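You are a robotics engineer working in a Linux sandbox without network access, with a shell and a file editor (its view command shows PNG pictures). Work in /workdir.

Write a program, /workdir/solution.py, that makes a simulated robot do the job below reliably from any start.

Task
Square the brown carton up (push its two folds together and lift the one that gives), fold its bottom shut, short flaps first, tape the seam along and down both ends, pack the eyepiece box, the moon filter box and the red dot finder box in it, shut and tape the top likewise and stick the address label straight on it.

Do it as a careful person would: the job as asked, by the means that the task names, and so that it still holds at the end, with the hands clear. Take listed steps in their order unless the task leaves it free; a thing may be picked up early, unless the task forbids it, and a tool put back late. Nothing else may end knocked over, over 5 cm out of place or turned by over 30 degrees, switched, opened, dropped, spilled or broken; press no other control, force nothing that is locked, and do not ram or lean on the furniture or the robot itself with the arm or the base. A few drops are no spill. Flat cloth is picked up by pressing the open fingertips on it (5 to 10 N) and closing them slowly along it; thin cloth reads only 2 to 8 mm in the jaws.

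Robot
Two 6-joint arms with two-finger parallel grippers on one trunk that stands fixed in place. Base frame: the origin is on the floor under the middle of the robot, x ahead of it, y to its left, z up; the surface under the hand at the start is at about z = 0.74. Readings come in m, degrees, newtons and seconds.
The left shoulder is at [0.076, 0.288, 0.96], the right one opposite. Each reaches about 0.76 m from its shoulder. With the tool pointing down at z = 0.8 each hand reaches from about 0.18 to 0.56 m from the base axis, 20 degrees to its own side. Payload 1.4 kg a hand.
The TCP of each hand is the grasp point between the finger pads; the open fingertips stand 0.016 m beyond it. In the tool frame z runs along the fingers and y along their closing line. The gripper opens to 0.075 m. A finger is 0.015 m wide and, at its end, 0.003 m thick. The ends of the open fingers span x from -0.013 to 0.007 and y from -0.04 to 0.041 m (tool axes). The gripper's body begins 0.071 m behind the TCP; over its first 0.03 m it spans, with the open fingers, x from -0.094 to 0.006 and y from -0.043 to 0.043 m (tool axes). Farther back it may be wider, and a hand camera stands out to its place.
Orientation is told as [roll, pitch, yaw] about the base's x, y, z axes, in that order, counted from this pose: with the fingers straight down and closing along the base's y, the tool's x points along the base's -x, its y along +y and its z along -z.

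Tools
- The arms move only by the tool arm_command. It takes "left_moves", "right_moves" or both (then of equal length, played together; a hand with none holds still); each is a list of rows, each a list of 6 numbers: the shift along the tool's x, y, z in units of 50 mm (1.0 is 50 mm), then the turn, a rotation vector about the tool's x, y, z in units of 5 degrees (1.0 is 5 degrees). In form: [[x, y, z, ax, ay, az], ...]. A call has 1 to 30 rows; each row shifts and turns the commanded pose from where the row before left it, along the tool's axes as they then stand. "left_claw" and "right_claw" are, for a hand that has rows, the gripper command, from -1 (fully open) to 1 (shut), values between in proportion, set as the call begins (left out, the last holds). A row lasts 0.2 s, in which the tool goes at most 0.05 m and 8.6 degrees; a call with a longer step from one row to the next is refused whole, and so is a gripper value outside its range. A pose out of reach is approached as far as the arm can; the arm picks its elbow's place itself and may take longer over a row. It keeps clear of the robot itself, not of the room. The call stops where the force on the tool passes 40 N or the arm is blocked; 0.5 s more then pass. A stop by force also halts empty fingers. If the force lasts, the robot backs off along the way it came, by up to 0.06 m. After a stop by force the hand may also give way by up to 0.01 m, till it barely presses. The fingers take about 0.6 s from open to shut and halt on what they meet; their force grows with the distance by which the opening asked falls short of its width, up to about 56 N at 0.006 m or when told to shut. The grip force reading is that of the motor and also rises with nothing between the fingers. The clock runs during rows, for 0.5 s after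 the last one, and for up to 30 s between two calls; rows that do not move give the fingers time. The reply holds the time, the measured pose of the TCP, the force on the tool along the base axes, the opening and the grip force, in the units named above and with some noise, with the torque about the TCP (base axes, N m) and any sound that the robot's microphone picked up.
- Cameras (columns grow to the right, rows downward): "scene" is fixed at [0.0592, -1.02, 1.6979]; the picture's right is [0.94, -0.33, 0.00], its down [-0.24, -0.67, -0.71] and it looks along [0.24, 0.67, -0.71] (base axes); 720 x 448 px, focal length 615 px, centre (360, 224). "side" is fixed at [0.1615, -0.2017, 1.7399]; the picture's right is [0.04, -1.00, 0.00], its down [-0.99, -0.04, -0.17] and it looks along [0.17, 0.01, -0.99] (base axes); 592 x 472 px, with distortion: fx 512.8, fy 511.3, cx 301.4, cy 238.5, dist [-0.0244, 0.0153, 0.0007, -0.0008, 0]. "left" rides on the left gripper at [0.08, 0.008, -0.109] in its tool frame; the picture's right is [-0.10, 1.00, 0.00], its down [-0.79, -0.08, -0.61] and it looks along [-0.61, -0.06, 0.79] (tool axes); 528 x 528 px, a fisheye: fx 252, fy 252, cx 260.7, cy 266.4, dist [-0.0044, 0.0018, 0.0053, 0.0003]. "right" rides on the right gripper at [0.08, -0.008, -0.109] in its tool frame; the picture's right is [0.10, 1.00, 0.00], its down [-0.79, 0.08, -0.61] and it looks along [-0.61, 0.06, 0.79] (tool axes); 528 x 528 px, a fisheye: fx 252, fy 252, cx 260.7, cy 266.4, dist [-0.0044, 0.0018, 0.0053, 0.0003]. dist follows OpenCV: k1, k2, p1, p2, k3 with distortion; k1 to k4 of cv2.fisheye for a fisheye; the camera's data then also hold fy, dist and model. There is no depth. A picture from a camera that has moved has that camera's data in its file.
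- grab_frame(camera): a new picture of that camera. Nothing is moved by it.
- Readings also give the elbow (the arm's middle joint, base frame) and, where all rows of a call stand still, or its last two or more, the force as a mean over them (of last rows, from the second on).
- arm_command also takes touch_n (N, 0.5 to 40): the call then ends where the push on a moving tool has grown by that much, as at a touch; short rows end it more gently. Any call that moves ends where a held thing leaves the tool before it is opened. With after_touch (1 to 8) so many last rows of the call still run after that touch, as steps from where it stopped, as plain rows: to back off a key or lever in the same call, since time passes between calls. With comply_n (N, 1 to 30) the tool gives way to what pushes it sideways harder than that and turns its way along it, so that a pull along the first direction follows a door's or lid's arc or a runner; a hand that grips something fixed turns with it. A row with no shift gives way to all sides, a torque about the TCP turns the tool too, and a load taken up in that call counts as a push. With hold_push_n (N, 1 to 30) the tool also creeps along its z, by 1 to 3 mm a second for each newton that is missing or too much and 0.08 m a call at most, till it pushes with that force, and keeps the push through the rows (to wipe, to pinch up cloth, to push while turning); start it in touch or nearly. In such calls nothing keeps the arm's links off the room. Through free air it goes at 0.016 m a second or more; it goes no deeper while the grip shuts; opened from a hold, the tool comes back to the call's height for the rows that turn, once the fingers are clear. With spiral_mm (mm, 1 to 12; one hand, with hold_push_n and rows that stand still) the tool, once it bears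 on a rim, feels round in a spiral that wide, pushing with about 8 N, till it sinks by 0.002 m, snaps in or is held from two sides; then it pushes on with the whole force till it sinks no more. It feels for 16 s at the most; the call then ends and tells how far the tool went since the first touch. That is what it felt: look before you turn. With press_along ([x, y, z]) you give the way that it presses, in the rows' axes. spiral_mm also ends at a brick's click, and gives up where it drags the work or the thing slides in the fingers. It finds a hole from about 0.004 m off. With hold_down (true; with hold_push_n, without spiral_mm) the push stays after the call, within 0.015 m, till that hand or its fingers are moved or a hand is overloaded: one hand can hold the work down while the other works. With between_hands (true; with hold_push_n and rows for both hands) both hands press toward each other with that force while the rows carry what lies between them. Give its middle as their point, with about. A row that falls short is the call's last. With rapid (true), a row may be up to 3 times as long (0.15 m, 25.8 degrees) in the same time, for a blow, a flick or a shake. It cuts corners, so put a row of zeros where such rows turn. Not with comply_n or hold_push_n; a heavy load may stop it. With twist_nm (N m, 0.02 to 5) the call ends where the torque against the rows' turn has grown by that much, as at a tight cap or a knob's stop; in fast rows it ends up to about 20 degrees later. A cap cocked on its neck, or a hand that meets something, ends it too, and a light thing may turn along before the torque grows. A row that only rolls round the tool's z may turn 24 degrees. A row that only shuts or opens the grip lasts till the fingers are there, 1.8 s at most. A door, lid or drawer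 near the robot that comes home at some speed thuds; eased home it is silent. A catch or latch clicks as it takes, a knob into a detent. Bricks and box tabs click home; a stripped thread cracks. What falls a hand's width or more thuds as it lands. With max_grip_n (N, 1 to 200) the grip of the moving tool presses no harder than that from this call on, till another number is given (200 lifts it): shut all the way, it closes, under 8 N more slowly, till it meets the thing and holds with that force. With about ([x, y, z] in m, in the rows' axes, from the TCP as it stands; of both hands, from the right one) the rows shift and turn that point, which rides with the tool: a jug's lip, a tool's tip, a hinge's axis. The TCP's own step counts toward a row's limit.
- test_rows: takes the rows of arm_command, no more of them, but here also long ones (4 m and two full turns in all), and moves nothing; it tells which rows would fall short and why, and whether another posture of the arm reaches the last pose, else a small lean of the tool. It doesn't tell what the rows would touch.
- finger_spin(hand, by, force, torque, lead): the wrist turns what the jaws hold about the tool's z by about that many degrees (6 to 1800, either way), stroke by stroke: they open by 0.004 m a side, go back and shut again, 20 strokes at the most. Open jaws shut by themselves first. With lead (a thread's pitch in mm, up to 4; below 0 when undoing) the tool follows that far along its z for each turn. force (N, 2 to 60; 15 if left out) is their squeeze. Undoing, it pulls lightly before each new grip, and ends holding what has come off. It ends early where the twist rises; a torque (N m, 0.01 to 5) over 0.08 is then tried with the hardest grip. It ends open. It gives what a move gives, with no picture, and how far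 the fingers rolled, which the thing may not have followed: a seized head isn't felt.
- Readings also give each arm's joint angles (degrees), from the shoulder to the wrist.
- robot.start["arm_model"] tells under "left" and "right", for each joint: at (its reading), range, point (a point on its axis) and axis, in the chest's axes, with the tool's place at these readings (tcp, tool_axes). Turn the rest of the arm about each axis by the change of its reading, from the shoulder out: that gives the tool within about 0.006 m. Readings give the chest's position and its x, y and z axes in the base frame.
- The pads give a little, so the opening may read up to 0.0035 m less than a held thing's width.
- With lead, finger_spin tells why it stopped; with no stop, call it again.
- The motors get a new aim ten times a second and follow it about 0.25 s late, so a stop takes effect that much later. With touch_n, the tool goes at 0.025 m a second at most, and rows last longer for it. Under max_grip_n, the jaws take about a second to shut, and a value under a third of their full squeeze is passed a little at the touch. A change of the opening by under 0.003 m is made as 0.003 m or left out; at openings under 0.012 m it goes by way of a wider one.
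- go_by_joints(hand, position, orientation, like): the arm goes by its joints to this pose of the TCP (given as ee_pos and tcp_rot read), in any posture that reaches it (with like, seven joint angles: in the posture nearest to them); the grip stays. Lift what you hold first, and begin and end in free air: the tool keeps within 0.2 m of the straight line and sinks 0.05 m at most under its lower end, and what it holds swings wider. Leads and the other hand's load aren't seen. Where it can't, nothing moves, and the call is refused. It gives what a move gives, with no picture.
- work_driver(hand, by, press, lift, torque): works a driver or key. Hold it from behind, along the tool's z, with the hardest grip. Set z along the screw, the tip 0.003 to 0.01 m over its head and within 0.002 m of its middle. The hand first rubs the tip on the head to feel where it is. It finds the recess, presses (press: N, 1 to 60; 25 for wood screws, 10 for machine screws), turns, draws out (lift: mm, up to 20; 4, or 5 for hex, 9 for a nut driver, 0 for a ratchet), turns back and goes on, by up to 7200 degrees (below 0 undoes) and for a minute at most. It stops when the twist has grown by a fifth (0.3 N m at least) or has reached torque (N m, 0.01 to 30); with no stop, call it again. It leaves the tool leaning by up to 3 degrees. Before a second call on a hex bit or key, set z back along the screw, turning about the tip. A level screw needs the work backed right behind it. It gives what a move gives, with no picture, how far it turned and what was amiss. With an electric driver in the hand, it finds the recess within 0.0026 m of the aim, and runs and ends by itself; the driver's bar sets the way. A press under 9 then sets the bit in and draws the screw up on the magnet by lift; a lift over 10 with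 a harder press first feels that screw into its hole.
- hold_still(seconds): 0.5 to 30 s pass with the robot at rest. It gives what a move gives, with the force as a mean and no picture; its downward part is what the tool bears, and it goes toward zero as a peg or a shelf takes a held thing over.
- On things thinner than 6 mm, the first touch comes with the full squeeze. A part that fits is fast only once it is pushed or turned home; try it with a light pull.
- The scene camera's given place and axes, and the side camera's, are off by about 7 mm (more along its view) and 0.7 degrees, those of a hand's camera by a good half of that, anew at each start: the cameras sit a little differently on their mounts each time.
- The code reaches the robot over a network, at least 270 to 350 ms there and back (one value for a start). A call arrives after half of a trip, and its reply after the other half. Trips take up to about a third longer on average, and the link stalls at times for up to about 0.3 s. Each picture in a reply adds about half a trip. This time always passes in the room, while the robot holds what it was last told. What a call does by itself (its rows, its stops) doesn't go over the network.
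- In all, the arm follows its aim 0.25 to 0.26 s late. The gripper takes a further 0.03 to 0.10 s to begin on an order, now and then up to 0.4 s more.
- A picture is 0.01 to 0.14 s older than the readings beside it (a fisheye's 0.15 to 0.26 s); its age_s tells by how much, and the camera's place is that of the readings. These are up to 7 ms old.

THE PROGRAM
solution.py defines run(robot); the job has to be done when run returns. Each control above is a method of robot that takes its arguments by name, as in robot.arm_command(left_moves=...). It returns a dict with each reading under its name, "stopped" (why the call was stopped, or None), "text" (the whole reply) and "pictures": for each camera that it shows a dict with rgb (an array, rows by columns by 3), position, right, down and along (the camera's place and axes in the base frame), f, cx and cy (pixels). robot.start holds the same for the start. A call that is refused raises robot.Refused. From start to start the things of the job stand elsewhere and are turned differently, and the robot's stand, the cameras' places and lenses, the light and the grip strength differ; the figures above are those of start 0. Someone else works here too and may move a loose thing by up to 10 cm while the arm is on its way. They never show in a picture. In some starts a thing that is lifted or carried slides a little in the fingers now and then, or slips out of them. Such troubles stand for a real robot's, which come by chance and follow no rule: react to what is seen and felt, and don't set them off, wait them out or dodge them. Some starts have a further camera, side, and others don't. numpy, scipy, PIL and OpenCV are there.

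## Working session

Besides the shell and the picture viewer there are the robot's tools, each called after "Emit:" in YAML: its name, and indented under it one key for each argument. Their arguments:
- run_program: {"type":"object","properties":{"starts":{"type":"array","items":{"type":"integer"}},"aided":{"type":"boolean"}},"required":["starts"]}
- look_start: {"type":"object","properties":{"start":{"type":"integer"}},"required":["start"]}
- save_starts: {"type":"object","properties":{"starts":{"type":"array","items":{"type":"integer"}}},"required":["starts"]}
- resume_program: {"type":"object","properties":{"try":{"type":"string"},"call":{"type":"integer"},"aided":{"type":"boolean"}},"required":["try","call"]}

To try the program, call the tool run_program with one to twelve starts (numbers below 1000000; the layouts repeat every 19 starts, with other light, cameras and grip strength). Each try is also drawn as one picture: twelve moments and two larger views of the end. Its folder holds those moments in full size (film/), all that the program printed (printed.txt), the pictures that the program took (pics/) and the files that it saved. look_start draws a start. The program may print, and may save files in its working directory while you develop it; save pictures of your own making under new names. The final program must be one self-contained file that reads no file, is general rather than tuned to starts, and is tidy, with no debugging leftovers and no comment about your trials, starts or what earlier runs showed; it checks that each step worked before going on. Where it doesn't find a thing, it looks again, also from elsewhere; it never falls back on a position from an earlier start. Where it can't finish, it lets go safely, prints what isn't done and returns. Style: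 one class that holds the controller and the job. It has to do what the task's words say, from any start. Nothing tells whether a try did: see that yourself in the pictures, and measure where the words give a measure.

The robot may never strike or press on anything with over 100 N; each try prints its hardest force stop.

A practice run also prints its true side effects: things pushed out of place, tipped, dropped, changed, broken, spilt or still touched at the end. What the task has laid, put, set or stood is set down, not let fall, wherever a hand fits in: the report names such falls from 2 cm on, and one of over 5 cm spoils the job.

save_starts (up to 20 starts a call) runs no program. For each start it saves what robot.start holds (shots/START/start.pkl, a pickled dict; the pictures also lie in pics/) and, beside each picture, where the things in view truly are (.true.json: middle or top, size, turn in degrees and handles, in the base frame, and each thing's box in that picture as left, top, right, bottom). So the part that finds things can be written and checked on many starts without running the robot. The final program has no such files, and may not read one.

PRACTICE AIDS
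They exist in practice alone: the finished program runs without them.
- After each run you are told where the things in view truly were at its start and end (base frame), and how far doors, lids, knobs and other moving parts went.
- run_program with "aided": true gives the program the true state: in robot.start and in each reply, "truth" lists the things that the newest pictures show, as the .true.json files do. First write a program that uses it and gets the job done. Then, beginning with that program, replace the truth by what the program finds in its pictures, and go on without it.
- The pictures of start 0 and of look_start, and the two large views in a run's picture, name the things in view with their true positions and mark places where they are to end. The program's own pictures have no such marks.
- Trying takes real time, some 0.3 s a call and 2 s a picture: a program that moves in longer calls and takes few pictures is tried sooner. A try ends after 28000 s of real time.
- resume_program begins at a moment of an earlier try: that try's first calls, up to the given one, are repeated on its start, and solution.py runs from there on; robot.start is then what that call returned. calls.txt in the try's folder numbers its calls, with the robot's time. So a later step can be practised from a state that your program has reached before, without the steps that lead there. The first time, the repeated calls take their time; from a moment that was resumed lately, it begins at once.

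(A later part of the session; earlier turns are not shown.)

```bash
cd /workdir && cat src/f_control.py
```

```text
# ---------------------------------------------------------------- the controller and the job

FAST, STEADY, GENTLE = 0.24, 0.09, 0.045
FLEX = 0.0006  # By so much for each newton the fingertips stay behind their reading.
JOINT_FRICTION = np.radians([0.22, 0.55, 0.55, 0.45, 0.4, 0.4])
SURVEY = (((0.33, 0.2, 1.02), (0, -10, 0)), ((0.42, 0.25, 0.96), (0, 0, 0)), ((0.4, 0.15, 1.0), (-40, -20, 0)),
          ((0.38, 0.1, 1.0), (-30, -15, 20)), ((0.4, 0.1, 1.0), (-85, -45, 0)))
SIDES = {LEFT: vec(-0.3, 1, 1.1), RIGHT: vec(0.1, -1, 1.1)}
OTHER_SIDES = {LEFT: vec(-0.6, 0.5, 1.3), RIGHT: vec(-0.7, -0.6, 1.2)}

Load = namedtuple("Load", "name hand origin opening")


class Unfinished(Exception):
    """A step that could not be done."""


class Job:
    def __init__(self, robot):
        self.robot, self.reading = robot, robot.start
        self.calibration = Calibration()
        self.hands = {name: Hand(name, self.calibration, OPEN) for name in HANDS}
        self.aim = {name: self.read_joints(name) for name in HANDS}
        self.play = {name: np.zeros(6) for name in HANDS}
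        self.things = {name: Thing(parts, (0.15, 0.41, TABLE)) for name, parts in (("table", table_parts), ("wall", wall_parts))}
        self.sounds, self.astray, self.load, self.gun_home = "", set(), None, None
        self.scene_eye = vec(*robot.start["pictures"]["scene"]["position"])

    # ------------------------------------------------------------ moving

    def call(self, control, **arguments):
        try:
            reply = getattr(self.robot, control)(**arguments)
        except self.robot.Refused as refusal:
            raise Unfinished(f"the robot refused {control}: {refusal}") from refusal
        self.reading, self.sounds = {**self.reading, **reply}, self.sounds + reply.get("heard", "")
        return reply

    def read_joints(self, name):
        axes = Rotation.from_euler("xyz", self.reading[f"{name}_tcp_rot"], degrees=True).as_matrix() @ TOOL_DOWN
        return inverse(name, vec(*self.reading[f"{name}_ee_pos"]), axes)

    def joints(self, name):
        return self.read_joints(name) + self.calibration.offsets(name)

    def arm(self, name):
        return forward(name, self.joints(name))

    def spheres(self, name):
        return self.hands[name].spheres(self.joints(name))

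    def boxes(self, *but):
        return TRUNK + [box for name, thing in self.things.items() if name not in but for box in thing.boxes]

    def move(self, paths, speed=FAST, rest=0, **options):
        """Leads the tools straight from one set of joint angles to the next. Returns whether nothing stopped them."""
        poses, aims = {}, {}
        for name, path in paths.items():
            aims[name] = [self.aim[name]]
            for order in self.hands[name].order(np.array(path)):
                change = order - aims[name][-1] + self.play[name]
                self.play[name] = np.clip(self.play[name] + 2 * change, -JOINT_FRICTION, JOINT_FRICTION)
                aims[name].append(order + self.play[name])
            if not np.isfinite(aims[name]).all():
                raise Unfinished(f"a place is out of the {name} hand's reach")
            poses[name] = forward(name, np.array(aims[name]))
        spin = min(42, 15 + 150 * speed)
        times = np.max([np.maximum(norm(np.diff(arm.tcp, axis=0)) / speed, apart(arm.axes[1:], arm.axes[:-1]) / spin)
                        for arm in poses.values()], 0)
        times = np.r_[0, np.cumsum(times + 1e-6)]
        ticks = np.r_[np.linspace(0, times[-1], int(times[-1] / 0.2) + 2), [times[-1]] * rest]
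        rows = {}
        for name, arm in poses.items():
            tcp, axes = interp1d(times, arm.tcp, axis=0)(ticks), Slerp(times, Rotation.from_matrix(arm.axes))(ticks)
            rows[name] = np.hstack([axes[:-1].inv().apply(np.diff(tcp, axis=0)) / 0.05,
                                    (axes[:-1].inv() * axes[1:]).as_rotvec(degrees=True) / 5])
            self.aim[name] = aims[name][-1]
        for first in range(0, len(ticks) - 1, 30):
            moves = {f"{name}_moves": rows[name][first:first + 30].tolist() for name in paths}
            claws = {f"{name}_claw": 1 if self.hands[name].held else 1 - 2 * self.hands[name].width / OPEN for name in paths}
            reply = self.call("arm_command", **moves, **claws, **options)
            ended = reply["stopped"] or "out of reach" in reply["text"]
            if ended:
                self.astray.update(HANDS if reply["stopped"] else paths)
                self.aim.update({name: self.read_joints(name) for name in (HANDS if reply["stopped"] else paths)})
            self.check_hold()
            if ended:
                return False
        return True

    def check_hold(self):
        """Ends the step if the load has slipped out of the fingers, and notes that it lies somewhere below them."""
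        if self.load and self.reading[f"{self.load.hand}_grip_width"] < self.hands[self.load.hand].width - 0.008:
            (name, hand, origin, opening), self.load = self.load, None
            arm = self.arm(hand)
            self.things[name] = origin.changed(slice(2), (arm.tcp + arm.axes @ self.hands[hand].held.centre)[:2])
            self.hands[hand] = self.hands[hand].set(opening)
            raise Unfinished(f"the {name} slipped out of the fingers")

    def routes(self, goals):
        """Moves that bring the hands to their goals through free air: together if they can, else one by one."""
        boxes = self.boxes()
        for berth, order in itertools.product((0.025, 0.008), itertools.permutations(goals)):
            now, paths = {name: self.joints(name) for name in HANDS}, {}
            for name in order:
                other = OTHER[name]
                path = route(self.hands[name], now[name], goals[name], boxes, self.hands[other].spheres(now[other]), berth)
                if path is None:
                    break
                paths[name], now[name] = resampled(path, 30), goals[name]
            else:
                if len(paths) == 2:
                    gaps = between_spheres(*(self.hands[name].spheres(path) for name, path in paths.items())).min(1)
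                    if gaps.min() > min(0.03, gaps[0] - 0.003, gaps[-1] - 0.003):
                        return [paths]
                return [{name: path} for name, path in paths.items()]
        raise Unfinished("no free way was found for the hands")

    def travel(self, goals, rest=0):
        for _ in range(3):
            if all(self.move({name: path[1:] for name, path in paths.items()}, rest=rest) for paths in self.routes(goals)):
                for name in self.astray & set(goals):  # After a stop the commanded pose is known only roughly.
                    self.astray.remove(name)
                    aim = forward(name, self.aim[name])
                    angles = Rotation.from_matrix(aim.axes @ TOOL_DOWN).as_euler("xyz", degrees=True)
                    self.call("go_by_joints", hand=name, position=aim.tcp.tolist(), orientation=angles.tolist())
                return
        raise Unfinished("the hands were stopped on their way")

    def plan(self, *reaches, but=(), beside=False):
        """Plans the reaches among all things but the named ones and, if asked, beside the other hand as it stands."""
        parked = [self.spheres(OTHER[reaches[0].hand.name])] if beside else []
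        for reach in reaches:
            reach.prefer(self.joints(reach.hand.name))
        return plan(reaches, self.boxes(*but), parked)

    def begin(self, *reaches, rest=0):
        """Brings the hands of planned reaches to their first steps."""
        if any(reach.axes is None for reach in reaches):
            raise Unfinished("the hands cannot get at the work")
        self.hands.update({reach.hand.name: reach.hand for reach in reaches})
        self.travel({reach.hand.name: reach.joints(reach.steps[0])[0] for reach in reaches}, rest)

    def where(self, reach, step):
        """Where the point is that the hand is to bring to the step."""
        arm = self.arm(reach.hand.name)
        return arm.tcp + reach.working_point(step, arm.axes)

    def follow(self, steps, speed=GENTLE, gain=0.0, rest=0, **options):
        """Takes each reach through its steps; with a gain, makes up for that share of the miss from then on."""
        done = self.move({reach.hand.name: [reach.joints(step)[1] for step in path] for reach, path in steps.items()},
                         speed, rest, **options)
        for reach, path in steps.items():
            reach.bias = np.clip(reach.bias + np.dot(gain, path[-1].point - self.where(reach, path[-1])), -0.03, 0.03)
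        return done

    def settle(self, steps, speed=GENTLE, within=0.0025):
        """Brings each reach exactly to its step in free air."""
        for _ in range(3):
            self.follow({reach: [step] for reach, step in steps.items()}, speed, gain=0.8)
            if all(norm(step.point - self.where(reach, step)) < within for reach, step in steps.items()):
                return

    def feel(self, steps, speed=0.035):
        """Presses on each step's place and, along the force, takes where the hand comes to rest for that place."""
        self.follow({reach: [step] for reach, step in steps.items()}, speed)
        for reach, step in steps.items():
            way = unit(step.force)
            reach.bias = reach.bias + way * dot(self.where(reach, step) - step.point - reach.bias, way)

    def withdraw(self, shifts, speed=0.12):
        """Shifts hands from where they are, with no push left in them."""
        goals = {name: inverse(name, self.arm(name).tcp + shift, self.arm(name).axes) for name, shift in shifts.items()}
        for _ in range(2):
            if self.move({name: [goal] for name, goal in goals.items() if np.isfinite(goal).all()}, speed):
                return

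    def carry_on(self, reaches, first, last=None, speed=GENTLE, **options):
        return self.follow({reach: reach.steps[first:last] for reach in reaches}, speed, **options)

    # ------------------------------------------------------------ looking

    def view(self, camera):
        picture = self.call("grab_frame", camera=camera)["pictures"][camera]
        view = View(camera, picture, self.read_joints(camera) if camera in HANDS else None)
        view.readings = {name: (self.hands[name], self.read_joints(name)) for name in HANDS}
        return view

    def sight(self, views):
        sight = Sight(views, self.calibration)
        for view in sight.views:
            spheres = [hand.spheres(joints + self.calibration.offsets(name)) for name, (hand, joints) in view.readings.items()]
            view.mask(*(np.concatenate(column) for column in zip(*spheres)))
        return sight

    def look(self, target, sides=SIDES, away=0.21):
        """Pictures of the target from the fixed camera and from the hands, as nearly as can be from the given sides."""
        at, reaches = vec(0.04, 0, away), []
        for name, side in sides.items():
            toward = ANY @ unit(vec(0.08, 0, -0.109) - at)
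            reaches.append(Reach(self.hands[name], [Step(target)], ANY, 12 * (1 - toward @ unit(side)), at, 0.03))
            reaches[-1].prefer(self.joints(name))
        line = Rotation.align_vectors([self.scene_eye - target], [X])[0].as_matrix()
        parked = [self.spheres(name) for name in HANDS if name not in sides]
        for clear in ([Box(target + 0.3 * line[:, 0], vec(0.3, 0.04, 0.04), line)], []):
            if plan(reaches, self.boxes() + clear, parked) < FEASIBLE:
                self.begin(*reaches, rest=1)
                break
        return self.glance(sides)

    def glance(self, names=HANDS):
        return self.sight([self.view(camera) for camera in (*names, "scene")])

    def find_things(self, sight):
        """Each thing as the pictures show it, with the share of its outline that was found."""
        found = {name: self.find_box(sight, name) for name in GOODS}
        red = sight.spot("red", 0.03, (0.15, -0.7, 0.79), (0.7, -0.25, 0.79))
        for name, guess, spans in (
                ("board", Thing(solid, found["moon filter box"][0].centre * (X + Y) + (TABLE + BOARD[2] / 2) * Z,
                                found["eyepiece box"][0].yaw, shape=BOARD), (0.016, 0.016, 10)),
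                ("gun", Thing(gun_parts, (red[0] + 0.03, red[1], TABLE + 0.029), colour="red"), (0.11, 0.06, 30)),
                ("feeder", Thing(feeder_parts, (0.55, 0.18, TABLE + 0.075), -90, colour="white"), (0.15, 0.18, 45)),
                ("sign", Thing(sign_parts, (0.65, -0.15, TABLE), colour="white"), (0.15, 0.2, 0)),
                ("carton", Thing(carton_parts, (0.42, -0.2, GROUND + 0.0026), -80, 0, 90, [2] + [0] * 8), (0.15, 0.15, 30))):
            found[name] = sight.locate([guess], spans, others=[box for thing, _ in found.values() for box in thing.boxes])
        return found

    @staticmethod
    def find_box(sight, name):
        size, colour = GOODS[name]
        z = TABLE + BOARD[2] + size[2] / 2
        place = sight.spot(colour, 0.02, (0.15, -0.15, z), (0.65, 0.5, z))
        return sight.locate([Thing(solid, place, shape=size, colour=colour)], (0.016, 0.016, 90), count=2)

    def find_table(self, sight):
        """Finds the table's front edge and its end at the wall, which lie at about the same distances from the card."""
        table = Thing(table_parts, self.things["sign"].centre + vec(-0.385, 0.64, 0))
        for index in (0, 1):
            table = sight.scan(table, index, table.state[index] + np.arange(-0.06, 0.06, 0.004), self.boxes("table", "wall"))
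        self.things.update(table=table, wall=Thing(wall_parts, table.centre))

    def survey(self):
        """Looks at the table from several places, finds all things and calibrates the arms by what they saw."""
        for shift in (ZERO, vec(-0.04, 0.03, 0.04)):
            views = []
            for position, (yaw, pitch, roll) in SURVEY:
                self.travel({name: inverse(name, (position + shift) * vec(1, side, 1) + 0.07 * (side - 1) * Y,
                                           turn(Z, side * yaw) @ turn(Y, pitch) @ turn(X, side * roll) @ TOOL_DOWN)
                             for name, side in SIDE.items()}, rest=1)
                views += [self.view(name) for name in HANDS]
            for name in HANDS:
                self.calibration.learn_mounting([view for view in views if view.name == name])
            sight = self.sight(views + [self.view("scene")])
            sight.tie()
            found = self.find_things(sight)
            things, scores = sight.fit([thing for thing, _ in found.values()], [ON_TABLE] * len(found),
                                       reaches=(8, 6, 4, 3, 2, 2), keep=True)
            if min(scores) > 0.4:
                sight.teach(self.calibration)
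                self.things.update(zip(found, things))
                self.find_table(sight)
                return
        raise Unfinished("not all things were found on the table")

    def find_carton(self, sight, guesses, spans, scans):
        others, lies, opened = self.boxes("carton", "table"), guesses[0].state[5] > 0, len(guesses) > 1 or guesses[0].state[CORNER] > 15
        spread = np.r_[ON_TABLE + (0, 0, 0.005 * (lies and opened), 0), 0, 0, 5 * opened, [0 if lies else 3] * 8]
        carton, score = sight.locate(guesses, spans, spread, others, 5 if len(guesses) > 1 else 2)
        if scans:
            for index, values in scans:
                carton = sight.scan(carton, index, values, others)
            (carton,), (score,) = sight.fit([carton], [spread], others)
        if lies:
            corner = np.clip(carton.state[CORNER], 2, 135)
            carton = carton.changed([2, CORNER], (GROUND + WIDTH / 2 * sin(corner), corner))
        return carton, score

    def track(self, *guesses, scans=(), instead=None, sides=SIDES, away=0.21):
        """Finds the carton near one of the guesses, or else as it is instead; scans holds (index, values) for unsure angles."""
        self.carton = guesses[0]
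        for spans, sides in (((0.035, 0.035, 10), sides), ((0.16, 0.16, 35), OTHER_SIDES)):
            sight = self.look(guesses[0].centre + 0.03 * Z, sides, away)
            found = [self.find_carton(sight, guesses, spans, scans)] + ([self.find_carton(sight, [instead], spans, ())] if instead else [])
            carton, score = max(found, key=lambda pair: pair[1])
            if score > 0.48:
                self.carton = carton
                return sight
        raise Unfinished("the carton was lost from sight")

    def find(self, name, hand):
        """Finds a loose thing anew: near where it was, or else anywhere around."""
        thing, others = self.things[name], self.boxes(name, "table")
        for sides, spans, least in (({hand: SIDES[hand]}, (0.02, 0.02, 10), 0.45), (OTHER_SIDES, (0.13, 0.13, 90), 0.33)):
            spread = ON_TABLE + (0, 0, 0.004 * (name in GOODS and len(sides) > 1), 0)
            found, score = self.look(thing.centre, sides, 0.17).locate([thing], spans, spread, others)
            if score > least:
                self.things[name] = found
                return
        raise Unfinished(f"the {name} was lost from sight")

    def stayed(self, name, hand):
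        """Whether a thing is still where it was, as the hand above it sees."""
        thing, sight, others = self.things[name], self.glance([hand]), self.boxes(name, "table")
        for spans, least in (((0.007, 0.007, 0), 0.45), ((0.11, 0.11, 15), 0.25)):
            found, score = sight.locate([thing], spans, others=others, count=2)
            if score > least:
                return norm(found.centre - thing.centre) < 0.012
        return False

    @property
    def carton(self):
        return self.things["carton"]

    @carton.setter
    def carton(self, carton):
        self.things["carton"] = carton
```

```bash
cd /workdir && cat src/g_job.py
```

```text
    # ------------------------------------------------------------ choosing places

    def room(self, thing, *but):
        """The gap between the thing and the nearest other one, the table apart."""
        return distance(Outline(thing, 0.02).of(thing)[:, 0], self.boxes("table", *but)).min()

    def inside_edge(self, thing, along, across):
        """How far the given extent of the thing, along and across its yaw, stays from the table's front edge."""
        return thing.centre[0] - abs(along * cos(thing.yaw)) - abs(across * sin(thing.yaw)) - self.things["table"].centre[0]

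    @staticmethod
    def rated(options, rate, most):
        """Of (cost, option) pairs, the one that costs least once what rate gives for its option is added."""
        best = (np.inf, None)
        for count, (cost, option) in enumerate(sorted(options, key=lambda pair: pair[0])):
            if cost > best[0] - 0.5 or count >= most * (1 if best[1] else 4):
                break
            best = min(best, (cost + rate(option), option), key=lambda pair: pair[0])
        return best

    def cheapest(self, options, rate, most=25):
        best = self.rated(options, rate, most)[1]
        if best is None:
            raise Unfinished("there is no place where the hands can get at the work")
        return best

    def best_way(self, ways, but=("carton",), beside=False):
        """The cheapest of several lists of reaches, planned."""
        return self.cheapest([(0, way) for way in ways], lambda way: self.plan(*way, but=but, beside=beside))

    def place_to_square(self):
        """Where the flat carton's folds are best to get at: where it lies, unless another place is much better."""
        carton, boxes, options = self.carton, self.boxes("carton"), [(-5, self.carton)]
        for x, y, yaw in itertools.product(np.arange(0.28, 0.53, 0.025), np.arange(-0.3, -0.08, 0.015), (-100, -90, -80)):
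            there = carton.changed([0, 1, 3], (x, y, yaw))
            if self.inside_edge(there, 0.18, 0.05) > 0.02:
                options.append(((norm(there.centre - carton.centre) + abs(yaw - carton.yaw) * 0.002) / 0.05, there))

        def rate(there):
            lack = max(0.02 - self.room(there, "carton"), 0)
            return plan(squaring(self.hands, there), boxes) + (lack / 0.008) ** 2 if lack < 0.018 else np.inf

        return self.cheapest(options, rate, 150)

    def station(self, height):
        """A place for the upright carton amid those where its seam can be taped."""
        options = []
        for x, y, yaw in itertools.product(np.arange(0.32, 0.57, 0.02), np.arange(-0.2, -0.01, 0.01), range(120, 142, 3)):
            carton = Thing(carton_parts, (x, y, height), yaw, shape=[90] + [0] * 8)
            aside = y + 0.115 - 0.008 * (yaw - 130) + 0.25 * (x - 0.4) - 0.7 * (STANDING - height)
            if abs(aside) < 0.07 and self.inside_edge(carton, 0.11, 0.08) > 0.01:
                lack = max(0.07 - self.room(carton, "carton"), 0)
                options.append(((lack / 0.02) ** 2 + (aside / 0.028) ** 2 + ((x - 0.42) / 0.06) ** 2 + ((yaw - 129) / 10) ** 2, carton))
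        return self.cheapest(options, self.taping_cost, 12)

    # ------------------------------------------------------------ squaring the carton and standing it up

    def drag(self, target):
        reaches = dragging(self.hands, self.carton, target)
        self.begin(*self.best_way([reaches]))
        self.carry_on(reaches, 1, 3)
        self.carry_on(reaches, 3, speed=STEADY)
        self.track(target)

    def push_folds(self, slant):
        """Pushes the carton's two folds together and lifts the one that gives."""
        def span():
            return norm(self.where(lifter, lifter.steps[4]) - self.where(stop, stop.steps[4]))

        stop, lifter = reaches = self.best_way([squaring(self.hands, self.carton, slant)])
        carton, along = self.carton, heading(self.carton.yaw)
        self.begin(*reaches)
        self.feel({reach: reach.steps[1] for reach in reaches})
        opened = self.carry_on(reaches, 2, 4) and span() > norm(np.subtract(*folds(carton))) - 0.8 * OVERLAP
        if opened:
            for reach in reaches:
                reach.bias += along * dot(self.where(reach, reach.steps[4]) - reach.steps[4].point, along)
            self.carry_on(reaches, 4, 8, 0.06, rest=3)
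            before = span()
            opened = self.carry_on(reaches, 8, 12, 0.07) and (0.012 if carton.state[CORNER] < 30 else -0.02) < before - span() < 0.05
        if opened:
            self.carry_on(reaches, 12, None, 0.08, rest=3)
            self.withdraw({LEFT: 0.005 * Z, RIGHT: 0.15 * along})
            carton = carton.changed(slice(2), (carton.centre + self.where(stop, stop.steps[4]) - folds(carton)[0])[:2])
        else:
            self.follow({reach: [reach.steps[4]._replace(force=ZERO)] for reach in reaches}, 0.07)
        self.withdraw({LEFT: 0.02 * Z - 0.02 * along, RIGHT: 0.02 * Z + 0.02 * along})
        self.track(*(lying(carton, corner) for corner in np.arange(2, 68, 5)[::-1 if opened else 1]))

    def overbend(self):
        """Takes the walls so far past square that they spring back to about square."""
        reaches = self.best_way([overbending(self.hands, self.carton)])
        self.begin(*reaches)
        self.carry_on(reaches, 1, 3)
        self.carry_on(reaches, 3, 7, 0.06)
        self.carry_on(reaches, 7, 10, 0.12, rest=10)
        self.carry_on(reaches, 10, speed=STEADY)
        self.track(*(lying(self.carton, corner) for corner in range(88, 30, -5)))

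    def square(self):
        for slant in (-7, -11, -3):
            for _ in range(3 if self.carton.state[CORNER] < 15 else 0):
                target = self.place_to_square()
                if target is self.carton:
                    break
                self.drag(target)
            if self.carton.state[CORNER] < 52:
                self.push_folds(slant)
            if 52 <= self.carton.state[CORNER] < 76:
                self.overbend()
            if self.carton.state[CORNER] >= 76:
                return
        raise Unfinished("the carton could not be squared")

    def swing(self, cartons, pivot):
        """Carries the carton, between two fingertips, through these poses and lets go."""
        def span():
            return norm(np.subtract(*(self.where(reach, reach.steps[1]) for reach in reaches)))

        reaches = self.best_way([squeezing(self.hands, cartons, pivot, follow) for follow in (1, 0.7, 0.4)])
        self.begin(*reaches)
        self.settle({reach: reach.steps[0] for reach in reaches})
        self.carry_on(reaches, 1, 3)
        self.feel({reach: reach.steps[2] for reach in reaches})
        held = span()
        for index in range(3, len(cartons) + 2):
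            if not self.carry_on(reaches, index, index + 1, 0.07) or span() < held - 0.025:
                break
        self.follow({reach: [reach.steps[index]._replace(force=ZERO)] for reach in reaches})
        self.withdraw({reach.hand.name: -0.03 * reach.steps[index].way for reach in reaches})

    def taping_cost(self, carton):
        return sum(plan(way, self.boxes("carton")) for way in taping(self.hands, carton))

    def bring_to_station(self):
        """Shifts the upright carton, in several goes if need be, till its seam can be taped."""
        def poses(share):
            return [between(self.carton, station, part) for part in np.linspace(0, share, 4)]

        for _ in range(4):
            if (cost := self.taping_cost(self.carton)) < 7:
                return
            station = self.station(self.carton.centre[2])
            if cost < self.taping_cost(station) + 4:
                return
            share = self.cheapest([(12 * (1 - share), share) for share in (1, 0.7, 0.5, 0.3)], lambda share: min(
                plan(squeezing(self.hands, poses(share), ZERO, follow), self.boxes("carton")) for follow in (1, 0.4)))
            self.swing(poses(share), ZERO)
            self.track(poses(share)[-1])
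        raise Unfinished("the carton could not be brought to where it can be taped")

    def raisings(self, start, end):
        """Ways to take the lying carton by its upper long flap and to stand it up, each after what it costs."""
        swept = [box for carton in raising(start, end, 0) for box in carton.boxes]
        return [((bend / 6) ** 2, [pinching(self.hands[name], raising(start, end, bend), NEAR, aside), waiting(self.hands[OTHER[name]], swept)])
                for bend, aside, name in itertools.product((0, 5, 9, 14), (0, -0.05, 0.05), HANDS)]

    def stand_up(self, choose_place):
        """Stands the lying carton at a place with the end up that faces the robot."""
        if not self.lies():
            return
        start, station = self.carton, choose_place()
        end = start.changed(slice(6), station.state[:6]).changed(3, station.yaw - 180)
        holder, idle = self.cheapest(self.raisings(self.carton, end), lambda way: self.plan(*way, but=["carton"]))
        self.begin(holder, idle)
        self.settle({holder: holder.steps[0]})
        self.settle({holder: holder.steps[1]})
        self.grip(holder.hand.set(0), 35)
        self.carry_on([holder], 2, -2, STEADY)
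        self.settle({holder: holder.steps[-2]})
        self.grip(holder.hand)
        self.carry_on([holder], -1, speed=STEADY)
        self.track(end.changed(3, station.yaw), scans=() if end.state[FLAPS + 4] else [(CORNER, range(70, 111, 3))], instead=start)
        if self.lies():
            raise Unfinished("the carton did not stand up")

    def lies(self):
        return self.carton.state[5] == 90

    def lay_down(self):
        """Lays the carton, which stands on its top flaps, on a long wall with those flaps towards the robot."""
        if self.lies():
            return
        standing, station = self.carton, self.packing_place()
        start = Thing(carton_parts, self.carton.centre, self.carton.yaw - 180, 0, 180, [90] + [0] * 4 + [90] * 4)
        boxes, options = self.boxes("carton"), []
        pivot, upright = vec(0, 0.035, -0.02), start.changed(slice(6), station.state[:6] - 180 * np.eye(6)[3])
        for x, y, yaw in itertools.product(np.arange(0.46, 0.59, 0.015), np.arange(-0.24, -0.03, 0.02), (-90, -80, -70, -60)):
            end = start.changed(slice(6), (x, y, GROUND + WIDTH / 2, yaw, 0, 90))
            if self.inside_edge(end, 0.105, 0.126) > 0.01:
                options.append((((x - 0.48) / 0.03) ** 2 + ((y - start.centre[1]) / 0.07) ** 2 + ((yaw + 75) / 20) ** 2, end))

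        def rate(end):
            poses = laying(start, end)
            lack = max(0.03 - min(self.room(pose, "carton") for pose in poses[1::2]), 0)
            cost = (lack / 0.008) ** 2 + (plan(squeezing(self.hands, poses, pivot, 0.7), boxes) if lack < 0.022 else np.inf)
            return cost + min(plan(way, boxes) + bend for bend, way in self.raisings(end, upright)[::6]) if cost < FEASIBLE else np.inf

        end = self.cheapest(options, rate, 30)
        self.swing(laying(start, end), pivot)
        self.track(end, instead=standing)
        if not self.lies():
            raise Unfinished("the carton did not lie down")

    # ------------------------------------------------------------ flaps

    def bend(self, ways, seconds):
        """Takes the fingertips round with their flaps, harder where those lag, and after some seconds back again."""
        reaches = self.best_way(ways)
        folds = [reach for reach in reaches if isinstance(reach, Fold)]
        self.begin(*reaches)
        self.settle({reach: reach.steps[1] for reach in reaches})
        angles, goal, wall = [np.mean([fold.start for fold in folds])], folds[0].goal, self.carton.boxes[folds[0].flap].axes
        lead = angles[0] - 8
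        while angles[-1] < goal - 4 and (len(angles) < 7 or angles[-1] > angles[-6] + 5):
            lead = min(lead + 16, angles[-1] + 16, goal)
            steps = {reach: reach.step(lead) for reach in reaches}
            if not self.follow({reach: [step] for reach, step in steps.items()}, 0.06):
                break
            tips = {reach: self.where(reach, step) - FLEX * step.force for reach, step in steps.items()}
            shift = sum(tips[reach] - reach.point for reach in reaches if reach not in folds) * np.ones(3) @ wall[:, 1] * wall[:, 1]
            angles.append(np.mean([fold.angle(tips[fold] - shift) for fold in folds]))
            for reach in reaches:
                miss = (reach.step(angles[-1]).point - tips[reach]) @ wall
                reach.bias = np.clip(reach.bias + wall @ (miss * (0.7, 0.5, 0.25)), -0.04, 0.04)
            for fold in folds:
                fold.effort = np.clip(fold.effort + 0.1 * (lead - angles[-1]), -1, 5)
        self.call("hold_still", seconds=seconds)
        for reach in reaches:
            reach.bias = ZERO
        back = np.linspace(angles[-1], 0.45 * angles[-1], 5)
        self.follow({reach: [*(reach.step(angle, 0.003) for angle in back), reach.step(back[-1], 0.02, 0.02)] for reach in reaches}, STEADY)
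        rest, flaps = (0.52 + 0.025 * seconds) * angles[-1], [fold.flap for fold in folds]
        self.track(flaps_at(self.carton, flaps, rest),
                   scans=[(FLAPS + flap, np.arange(min(angles[0], rest - 20), rest + 21, 4)) for flap in flaps])

    def grip(self, hand, force=200):
        """Opens or shuts a hand where it stands and returns the opening that it reaches."""
        self.hands[hand.name] = hand
        claw = 1 if hand.held else 1 - 2 * hand.width / OPEN
        self.call("arm_command", **{f"{hand.name}_moves": [[0] * 6] * 4, f"{hand.name}_claw": claw}, max_grip_n=force)
        return self.reading[f"{hand.name}_grip_width"]

    def fold(self, flaps, least, seconds):
        """Folds each of the flaps that is not yet at the least angle."""
        for flap in flaps:
            if self.carton.state[FLAPS + flap] < least:
                self.bend([folding(self.hands, self.carton, name, flap) for name in HANDS], seconds)
                self.check_flaps([flap], least)

    def check_flaps(self, flaps, least):
        if min(self.carton.state[FLAPS + flap] for flap in flaps) < least:
            raise Unfinished("a flap sprang back")

    def fold_short_flaps(self):
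        self.fold(ENDS, 30, 0.5)
        self.bend([overfolding(self.hands, self.carton)], 4)
        self.check_flaps(ENDS, 72)

    def fold_long_flaps(self):
        self.fold((FAR, NEAR), 39, 2)

    # ------------------------------------------------------------ taking things and putting them down

    def take(self, name, hand, ways, width, weight=0.0, force=200):
        """Finds a thing, takes it in the best of the ways that there are for it, and lifts it."""
        self.find(name, hand)
        reach, = self.best_way([[way] for way in ways(self.things[name])], [name], beside=True)
        above, around = reach.steps[:2]
        self.begin(reach)
        self.settle({reach: above})
        if not self.stayed(name, hand):
            raise Unfinished(f"the {name} is no longer where it was")
< truncated lines 275-320 >
...xes, costs))

    def packing_place(self):
        """A place for the open carton where the left hand can reach its floor and, if possible, the goods beside it."""
        station, options = flaps_at(self.station(RESTING), range(4, 8), 90), []
        for x, y, yaw in itertools.product(np.arange(0.3, 0.53, 0.02), np.arange(-0.21, 0.02, 0.02), range(105, 156, 10)):
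            carton = station.changed([0, 1, 3], (x, y, yaw))
            beyond = max(np.hypot(x - 0.06, y - 0.3) - 0.49, 0)
            if beyond < 0.1 and self.inside_edge(carton, 0.11, 0.08) > -0.01 and (room := self.room(carton, "carton")) > 0.025:
                options.append(((beyond / 0.035) ** 2 + (max(0.08 - room, 0) / 0.02) ** 2 + (norm(carton.centre - station.centre) / 0.1) ** 2, carton))

        def rate(carton):
            costs = {grip: self.stowing_cost("red dot finder box", carton, far_side(carton), grip) for grip in STOWING_GRIPS}
            return 2 * min(costs.values()) + sum(min(self.taking_cost(name, [self.things[name]], dict.fromkeys(costs, 0), carton), 6)
                                                 for name in GOODS)

        return self.cheapest(options, rate)

    def restage(self, name, costs):
        """Moves a box to a free place on the table from which it can be taken for stowing."""
        box, options = self.things[name], []
        for x, y, yaw in itertools.product(np.arange(0.26, 0.5, 0.03), np.arange(0.1, 0.42, 0.03), range(-90, 91, 30)):
            there = box.changed(slice(4), (x, y, TABLE + box.state[8] / 2, box.yaw + yaw))
            if self.inside_edge(there, 0.02, 0.05) > 0.02 and self.room(there, name) > 0.03:
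                options.append(((norm(there.centre - box.centre) / 0.15) ** 2 + (yaw / 90) ** 2, there))
        leans = {(lean, box.state[7] / 2): (lean / 30) ** 2 for lean in range(-45, 31, 15)}
        there = self.cheapest(options, lambda there: self.taking_cost(name, [there], costs, self.carton)
                              + self.taking_cost(name, [box, there], leans, self.carton))
        self.take(name, LEFT, lambda box: self.box_ways([box, there], leans), box.state[6], force=35)
        self.put(there)

    def stow(self, name):
        width, side = GOODS[name][0][0], far_side(self.carton)
        self.park(RIGHT)
        costs = {grip: self.stowing_cost(name, self.carton, side, grip) for grip in STOWING_GRIPS}
        if self.taking_cost(name, [self.things[name]], costs, self.carton) > min(costs.values()) + 7:
            self.restage(name, costs)
        self.take(name, LEFT, lambda box: self.box_ways([box], costs), width, force=35)
        reach = self.cheapest(stowing(self.hands[LEFT], self.carton, side, *STOWAGE[name]), lambda reach: self.plan(reach, beside=True))
        self.begin(reach)
        self.settle({reach: reach.steps[0]})
        if not self.stayed("carton", LEFT):
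            raise Unfinished("the carton is no longer where it was")
        self.settle({reach: reach.steps[1]}, STEADY)
        self.carry_on([reach], 2, speed=0.06)
        if self.where(reach, reach.steps[2])[2] > reach.steps[2].point[2] + 0.025:
            self.follow({reach: reach.steps[1::-1]}, STEADY)
            raise Unfinished(f"the {name} caught on its way into the carton")
        self.set_down(reach, width + 0.006)
        self.things.pop(name)
        self.track(self.carton, sides={LEFT: SIDES[LEFT]})

    # ------------------------------------------------------------ taping

    def gun_rest(self):
        """A place near the gun's own where it lies turned so that it can be taken for taping."""
        home, options = self.gun_home or self.things["gun"], []
        for x, y, yaw in itertools.product(np.arange(-0.09, 0.03, 0.02), np.arange(-0.02, 0.09, 0.02), range(35, 76, 10)):
            gun = home.changed([0, 1, 3], (*(home.centre[:2] + (x, y)), yaw))
            if self.inside_edge(gun, 0, 0) > 0.06:
                options.append(((max(0.12 - self.room(gun, "gun"), 0) / 0.03) ** 2 + (np.hypot(x, y - 0.02) / 0.05) ** 2, gun))
        boxes = self.boxes("gun")
        return self.cheapest(options, lambda gun: sum(plan(self.gun_ways([gun], grip), boxes) for grip in (TURNING_GRIP, TAPING_GRIP)), 60)

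    def gun_ways(self, guns, grip):
        return [taking(self.hands[RIGHT].set(GUN_OPENING), guns, grip)]

    def take_gun(self, grip, *targets):
        self.take("gun", RIGHT, lambda gun: self.gun_ways([gun, *targets], grip), HANDLE, GUN_WEIGHT)
        self.gun_home = self.gun_home or self.load.origin

    def move_gun(self, target):
        self.take_gun(TURNING_GRIP, target)
        self.put(target)

    def return_gun(self):
        if self.gun_home:
            self.move_gun(self.gun_home)
            self.find("gun", RIGHT)
            gun = self.things["gun"]
            if norm(gun.centre - self.gun_home.centre) > 0.025 or abs(wrapped(gun.yaw - self.gun_home.yaw)) > 15:
                raise Unfinished("the gun is not back in its place")

    def roll(self, gun, first, last, speed=GENTLE, rest=0):
        """Rolls the gun through these steps and steers it back onto the seam after each."""
        across = heading(self.carton.yaw + 90)
        for step in gun.steps[first:last]:
            self.follow({gun: [step]}, speed, 0.7 * np.outer(across, across), rest)

    def round_edge(self, gun, first, last, way, nudge):
        """Rolls the gun through these steps, again and nudged if need be, till it has got as far as the way."""
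        start = self.where(gun, gun.steps[first])
        for _ in range(4):
            self.carry_on([gun], first, last, 0.03)
            if dot(self.where(gun, gun.steps[first]) - start - way, way) > 0:
                return
            gun.bias = gun.bias + nudge
        raise Unfinished("the gun's roller caught on an edge")

    def lay_tape(self):
        (gun, astride), (onward, beside) = stages = taping(self.hands, self.carton)
        for reaches in stages:
            self.plan(*reaches, but=["carton"])
        seam = heading(self.carton.yaw)
        self.begin(gun, astride)
        self.settle({reach: reach.steps[0] for reach in (gun, astride)})
        self.carry_on([astride], 1, 2, 0.06)
        self.hands[LEFT] = astride.hand.set(0.054)
        self.carry_on([astride], 2)
        self.carton, self.sounds, free = flaps_at(self.carton, range(4), 90), "", gun.bias
        self.roll(gun, 1, 2, rest=3)
        self.roll(gun, 2, 4)
        self.roll(gun, 4, 5, 0.07)
        gun.bias = gun.bias + seam * dot(self.where(gun, gun.steps[4]) - gun.steps[4].point, seam)
        self.round_edge(gun, 5, 6, 0.011 * seam, 0.005 * Z + 0.003 * seam)
        gun.bias = gun.bias * (X + Y) + free * Z
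        self.roll(gun, 6, 8)
        if "rip" not in self.sounds or norm(self.where(gun, gun.steps[-1]) - gun.steps[-1].point) > 0.04:
            raise Unfinished("the tape did not get onto the top")
        self.follow({astride: astride.steps[::-1]}, 0.12)
        self.begin(beside)
        onward.bias = gun.bias + seam * dot(free - gun.bias, seam)
        self.roll(onward, 1, 4, 0.07)
        self.settle({beside: beside.steps[3]}, STEADY, 0.005)
        self.carry_on([beside], 4, speed=STEADY)
        self.roll(onward, 4, 5, 0.035)
        self.round_edge(onward, 5, 7, -0.015 * Z, 0.007 * seam)
        self.roll(onward, 7, 9)
        self.carry_on([onward], 9, 11)
        self.carry_on([onward], 11, speed=STEADY)
        self.follow({beside: beside.steps[:1:-1]}, 0.12)

    def taped(self):
        """Whether the tape shows along the seam and down both ends."""
        shut = flaps_at(self.carton, range(4), 90)
        sight = self.track(shut, scans=[(FLAPS + flap, range(90, 39, -10)) for flap in (FAR, NEAR)],
                           sides={name: side * heading(shut.yaw) + 0.7 * Z for name, side in SIDE.items()}, away=0.27)
        spots = [(along, LID, Z) for along in np.linspace(-0.09, 0.09, 7)]
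        spots += [(end * (LENGTH / 2 + PLY), LID - down, end * X) for end in (-1, 1) for down in (0.015, 0.025, 0.035)]
        for along, up, normal in spots:
            points = self.carton.centre + vec(*[(along, across, up) for across in (-0.011, 0.011, -0.046, 0.046)]) @ self.carton.axes.T
            if sight.redder(points[:2], points[2:], self.carton.axes @ normal) < 0.13:
                return False
        self.carton = flaps_at(self.carton, range(4), 90)
        return True

    def tape(self):
        if self.carton.state[FLAPS + FAR] == 90 and self.taped():
            return
        self.fold_long_flaps()
        self.bring_to_station()
        if plan(self.gun_ways([self.things["gun"]], TAPING_GRIP), self.boxes("gun")) > 8:
            self.move_gun(self.gun_rest())
        self.take_gun(TAPING_GRIP)
        self.lay_tape()
        self.put(self.load.origin)
        if not self.taped():
            raise Unfinished("the tape does not run all the way")

    # ------------------------------------------------------------ labelling

    def label_place(self, aside):
        """The label on the top, along the seam and mostly on one flap."""
        return Thing(solid, self.carton.centre + self.carton.axes @ vec(0, aside, LID + LABEL[2]), self.carton.yaw + 90, shape=LABEL, colour="white")

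    def label_way(self):
        """The best grip on the label and the best side of the seam for it."""
        def rate(option):
            return (plan([peeling(self.hands[LEFT], self.things["feeder"], option[0])], self.boxes("feeder"))
                    + plan([labelling(self.hands[LEFT], self.label_place(option[1]), option[0])], self.boxes()))

        return self.cheapest([((azimuth / 25) ** 2, (label_grip(azimuth, flip), aside))
                              for azimuth in range(-60, 46, 15) for flip in (0, 180) for aside in (0.024, -0.024)], rate, 32)

    def shows_label(self, label, sight):
        spots = label.centre + vec(*itertools.product((-0.025, 0, 0.025), (-0.01, 0.015, 0.04), [0.001])) @ label.axes.T
        return sight.share(spots, "white", self.boxes("feeder", "carton")) > 0.3

    def peel_label(self, grip):
        feeder = self.things["feeder"]
        peeler, = self.best_way([[peeling(self.hands[LEFT], feeder, grip)]], ["feeder"], beside=True)
        self.begin(peeler)
        self.settle({peeler: peeler.steps[0]})
        if not self.stayed("feeder", LEFT):
            raise Unfinished("the label feeder is no longer where it was")
        self.settle({peeler: peeler.steps[1]})
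        label = Thing(solid, ZERO, shape=LABEL, colour="white")
        self.grip(peeler.hand.set(0, in_tool(label, PINCH - TIP * grip[:, 2], grip)))
        self.load = Load("label", LEFT, self.held(LEFT), 0.02)
        self.carry_on([peeler], 2)

    def held(self, hand):
        """The thing in the hand, where it is now."""
        arm, held = self.arm(hand), self.hands[hand].held
        return held.posed(arm.tcp + arm.axes @ held.centre, arm.axes @ held.axes)

    def press(self, label, places):
        """Presses on the label at these places along it, and stays on the last."""
        presser, = self.best_way([[pressing(self.hands[RIGHT], label, places, 8)]], beside=True)
        self.begin(presser)
        self.carry_on([presser], 1, -1)

    def hover_label(self, goal, grip):
        layer, = self.best_way([[labelling(self.hands[LEFT], goal, grip)]], ())
        layer.hand = self.hands[LEFT]
        self.begin(layer)
        return layer

    def stick_label(self):
        self.park(RIGHT)
        self.find("feeder", LEFT)
        grip, aside = self.label_way()
        self.peel_label(grip)
        self.hover_label(self.label_place(aside), grip)
        if self.shows_label(self.things["feeder"], self.track(self.carton, sides={RIGHT: SIDES[RIGHT]})):
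            self.grip(self.hands[LEFT].set(0.02))
            self.load = None
            raise Unfinished("the label stayed on its feeder")
        goal = self.label_place(aside)
        layer = self.hover_label(goal, grip)
        self.settle({layer: layer.steps[0]})
        layer.axes = turn(Z, wrapped(goal.yaw - self.held(LEFT).yaw, 180)) @ layer.axes
        self.carry_on([layer], 1, 4)
        self.press(goal, (0.045, 0.026, 0.007))
        self.grip(layer.hand.set(0.014))
        layer.hand, self.load = self.hands[LEFT], None
        self.carry_on([layer], 4, 5)
        self.carry_on([layer], 5, speed=STEADY)
        self.withdraw({RIGHT: 0.02 * Z})
        self.park(LEFT)
        self.press(goal, (-0.012, -0.03, -0.047))
        self.withdraw({RIGHT: 0.04 * Z})

    def check_label(self):
        sight = self.track(self.carton)
        label, score = sight.locate([self.label_place(0)], (0.05, 0.05, 20))
        if score < 0.45 or abs(wrapped(label.yaw - self.carton.yaw - 90, 180)) > 5:
            raise Unfinished("the label is not straight on the carton")

    # ------------------------------------------------------------ the whole job

    def let_go(self):
        """Takes the hands off the work and puts a load back where it came from."""
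        self.withdraw({name: 0.035 * Z - 0.02 * self.arm(name).axes[:, 2] for name in HANDS})
        if self.load:
            self.put(self.load.origin)

    def steps(self):
        def shutting(end):
            return [(f"fold the short {end} flaps", self.fold_short_flaps), (f"fold the long {end} flaps", self.fold_long_flaps),
                    (f"tape the {end}", self.tape)]

        return [("find the things", self.survey), ("square the carton up", self.square),
                ("stand it bottom up", partial(self.stand_up, partial(self.station, STANDING))), *shutting("bottom"),
                ("lay it down", self.lay_down), ("stand it on its bottom", partial(self.stand_up, self.packing_place)),
                *((f"pack the {name}", partial(self.stow, name)) for name in STOWAGE),
                ("bring it to where it can be taped", self.bring_to_station), *shutting("top"),
                ("put the tape gun back", self.return_gun), ("stick the label on", self.stick_label),
                ("check the label", self.check_label), ("take the hands away", partial(self.park, *HANDS))]

    def do(self, words, step):
        """Tries a step till it works, a few times at most, and says whether it did."""
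        for attempt in range(5):
            try:
                if attempt and "carton" in self.things:
                    self.track(self.carton)
                step()
                return True
            except Unfinished as trouble:
                print(f"Trying to {words}: {trouble}.")
            with contextlib.suppress(Unfinished):
                self.let_go()
        return False

    def run(self):
        steps = self.steps()
        while steps and self.do(*steps[0]):
            del steps[0]
        if steps:
            with contextlib.suppress(Unfinished):
                self.park(*HANDS)
            print("Not done: " + "; ".join(words for words, _ in steps) + ".")


def run(robot):
    Job(robot).run()
```

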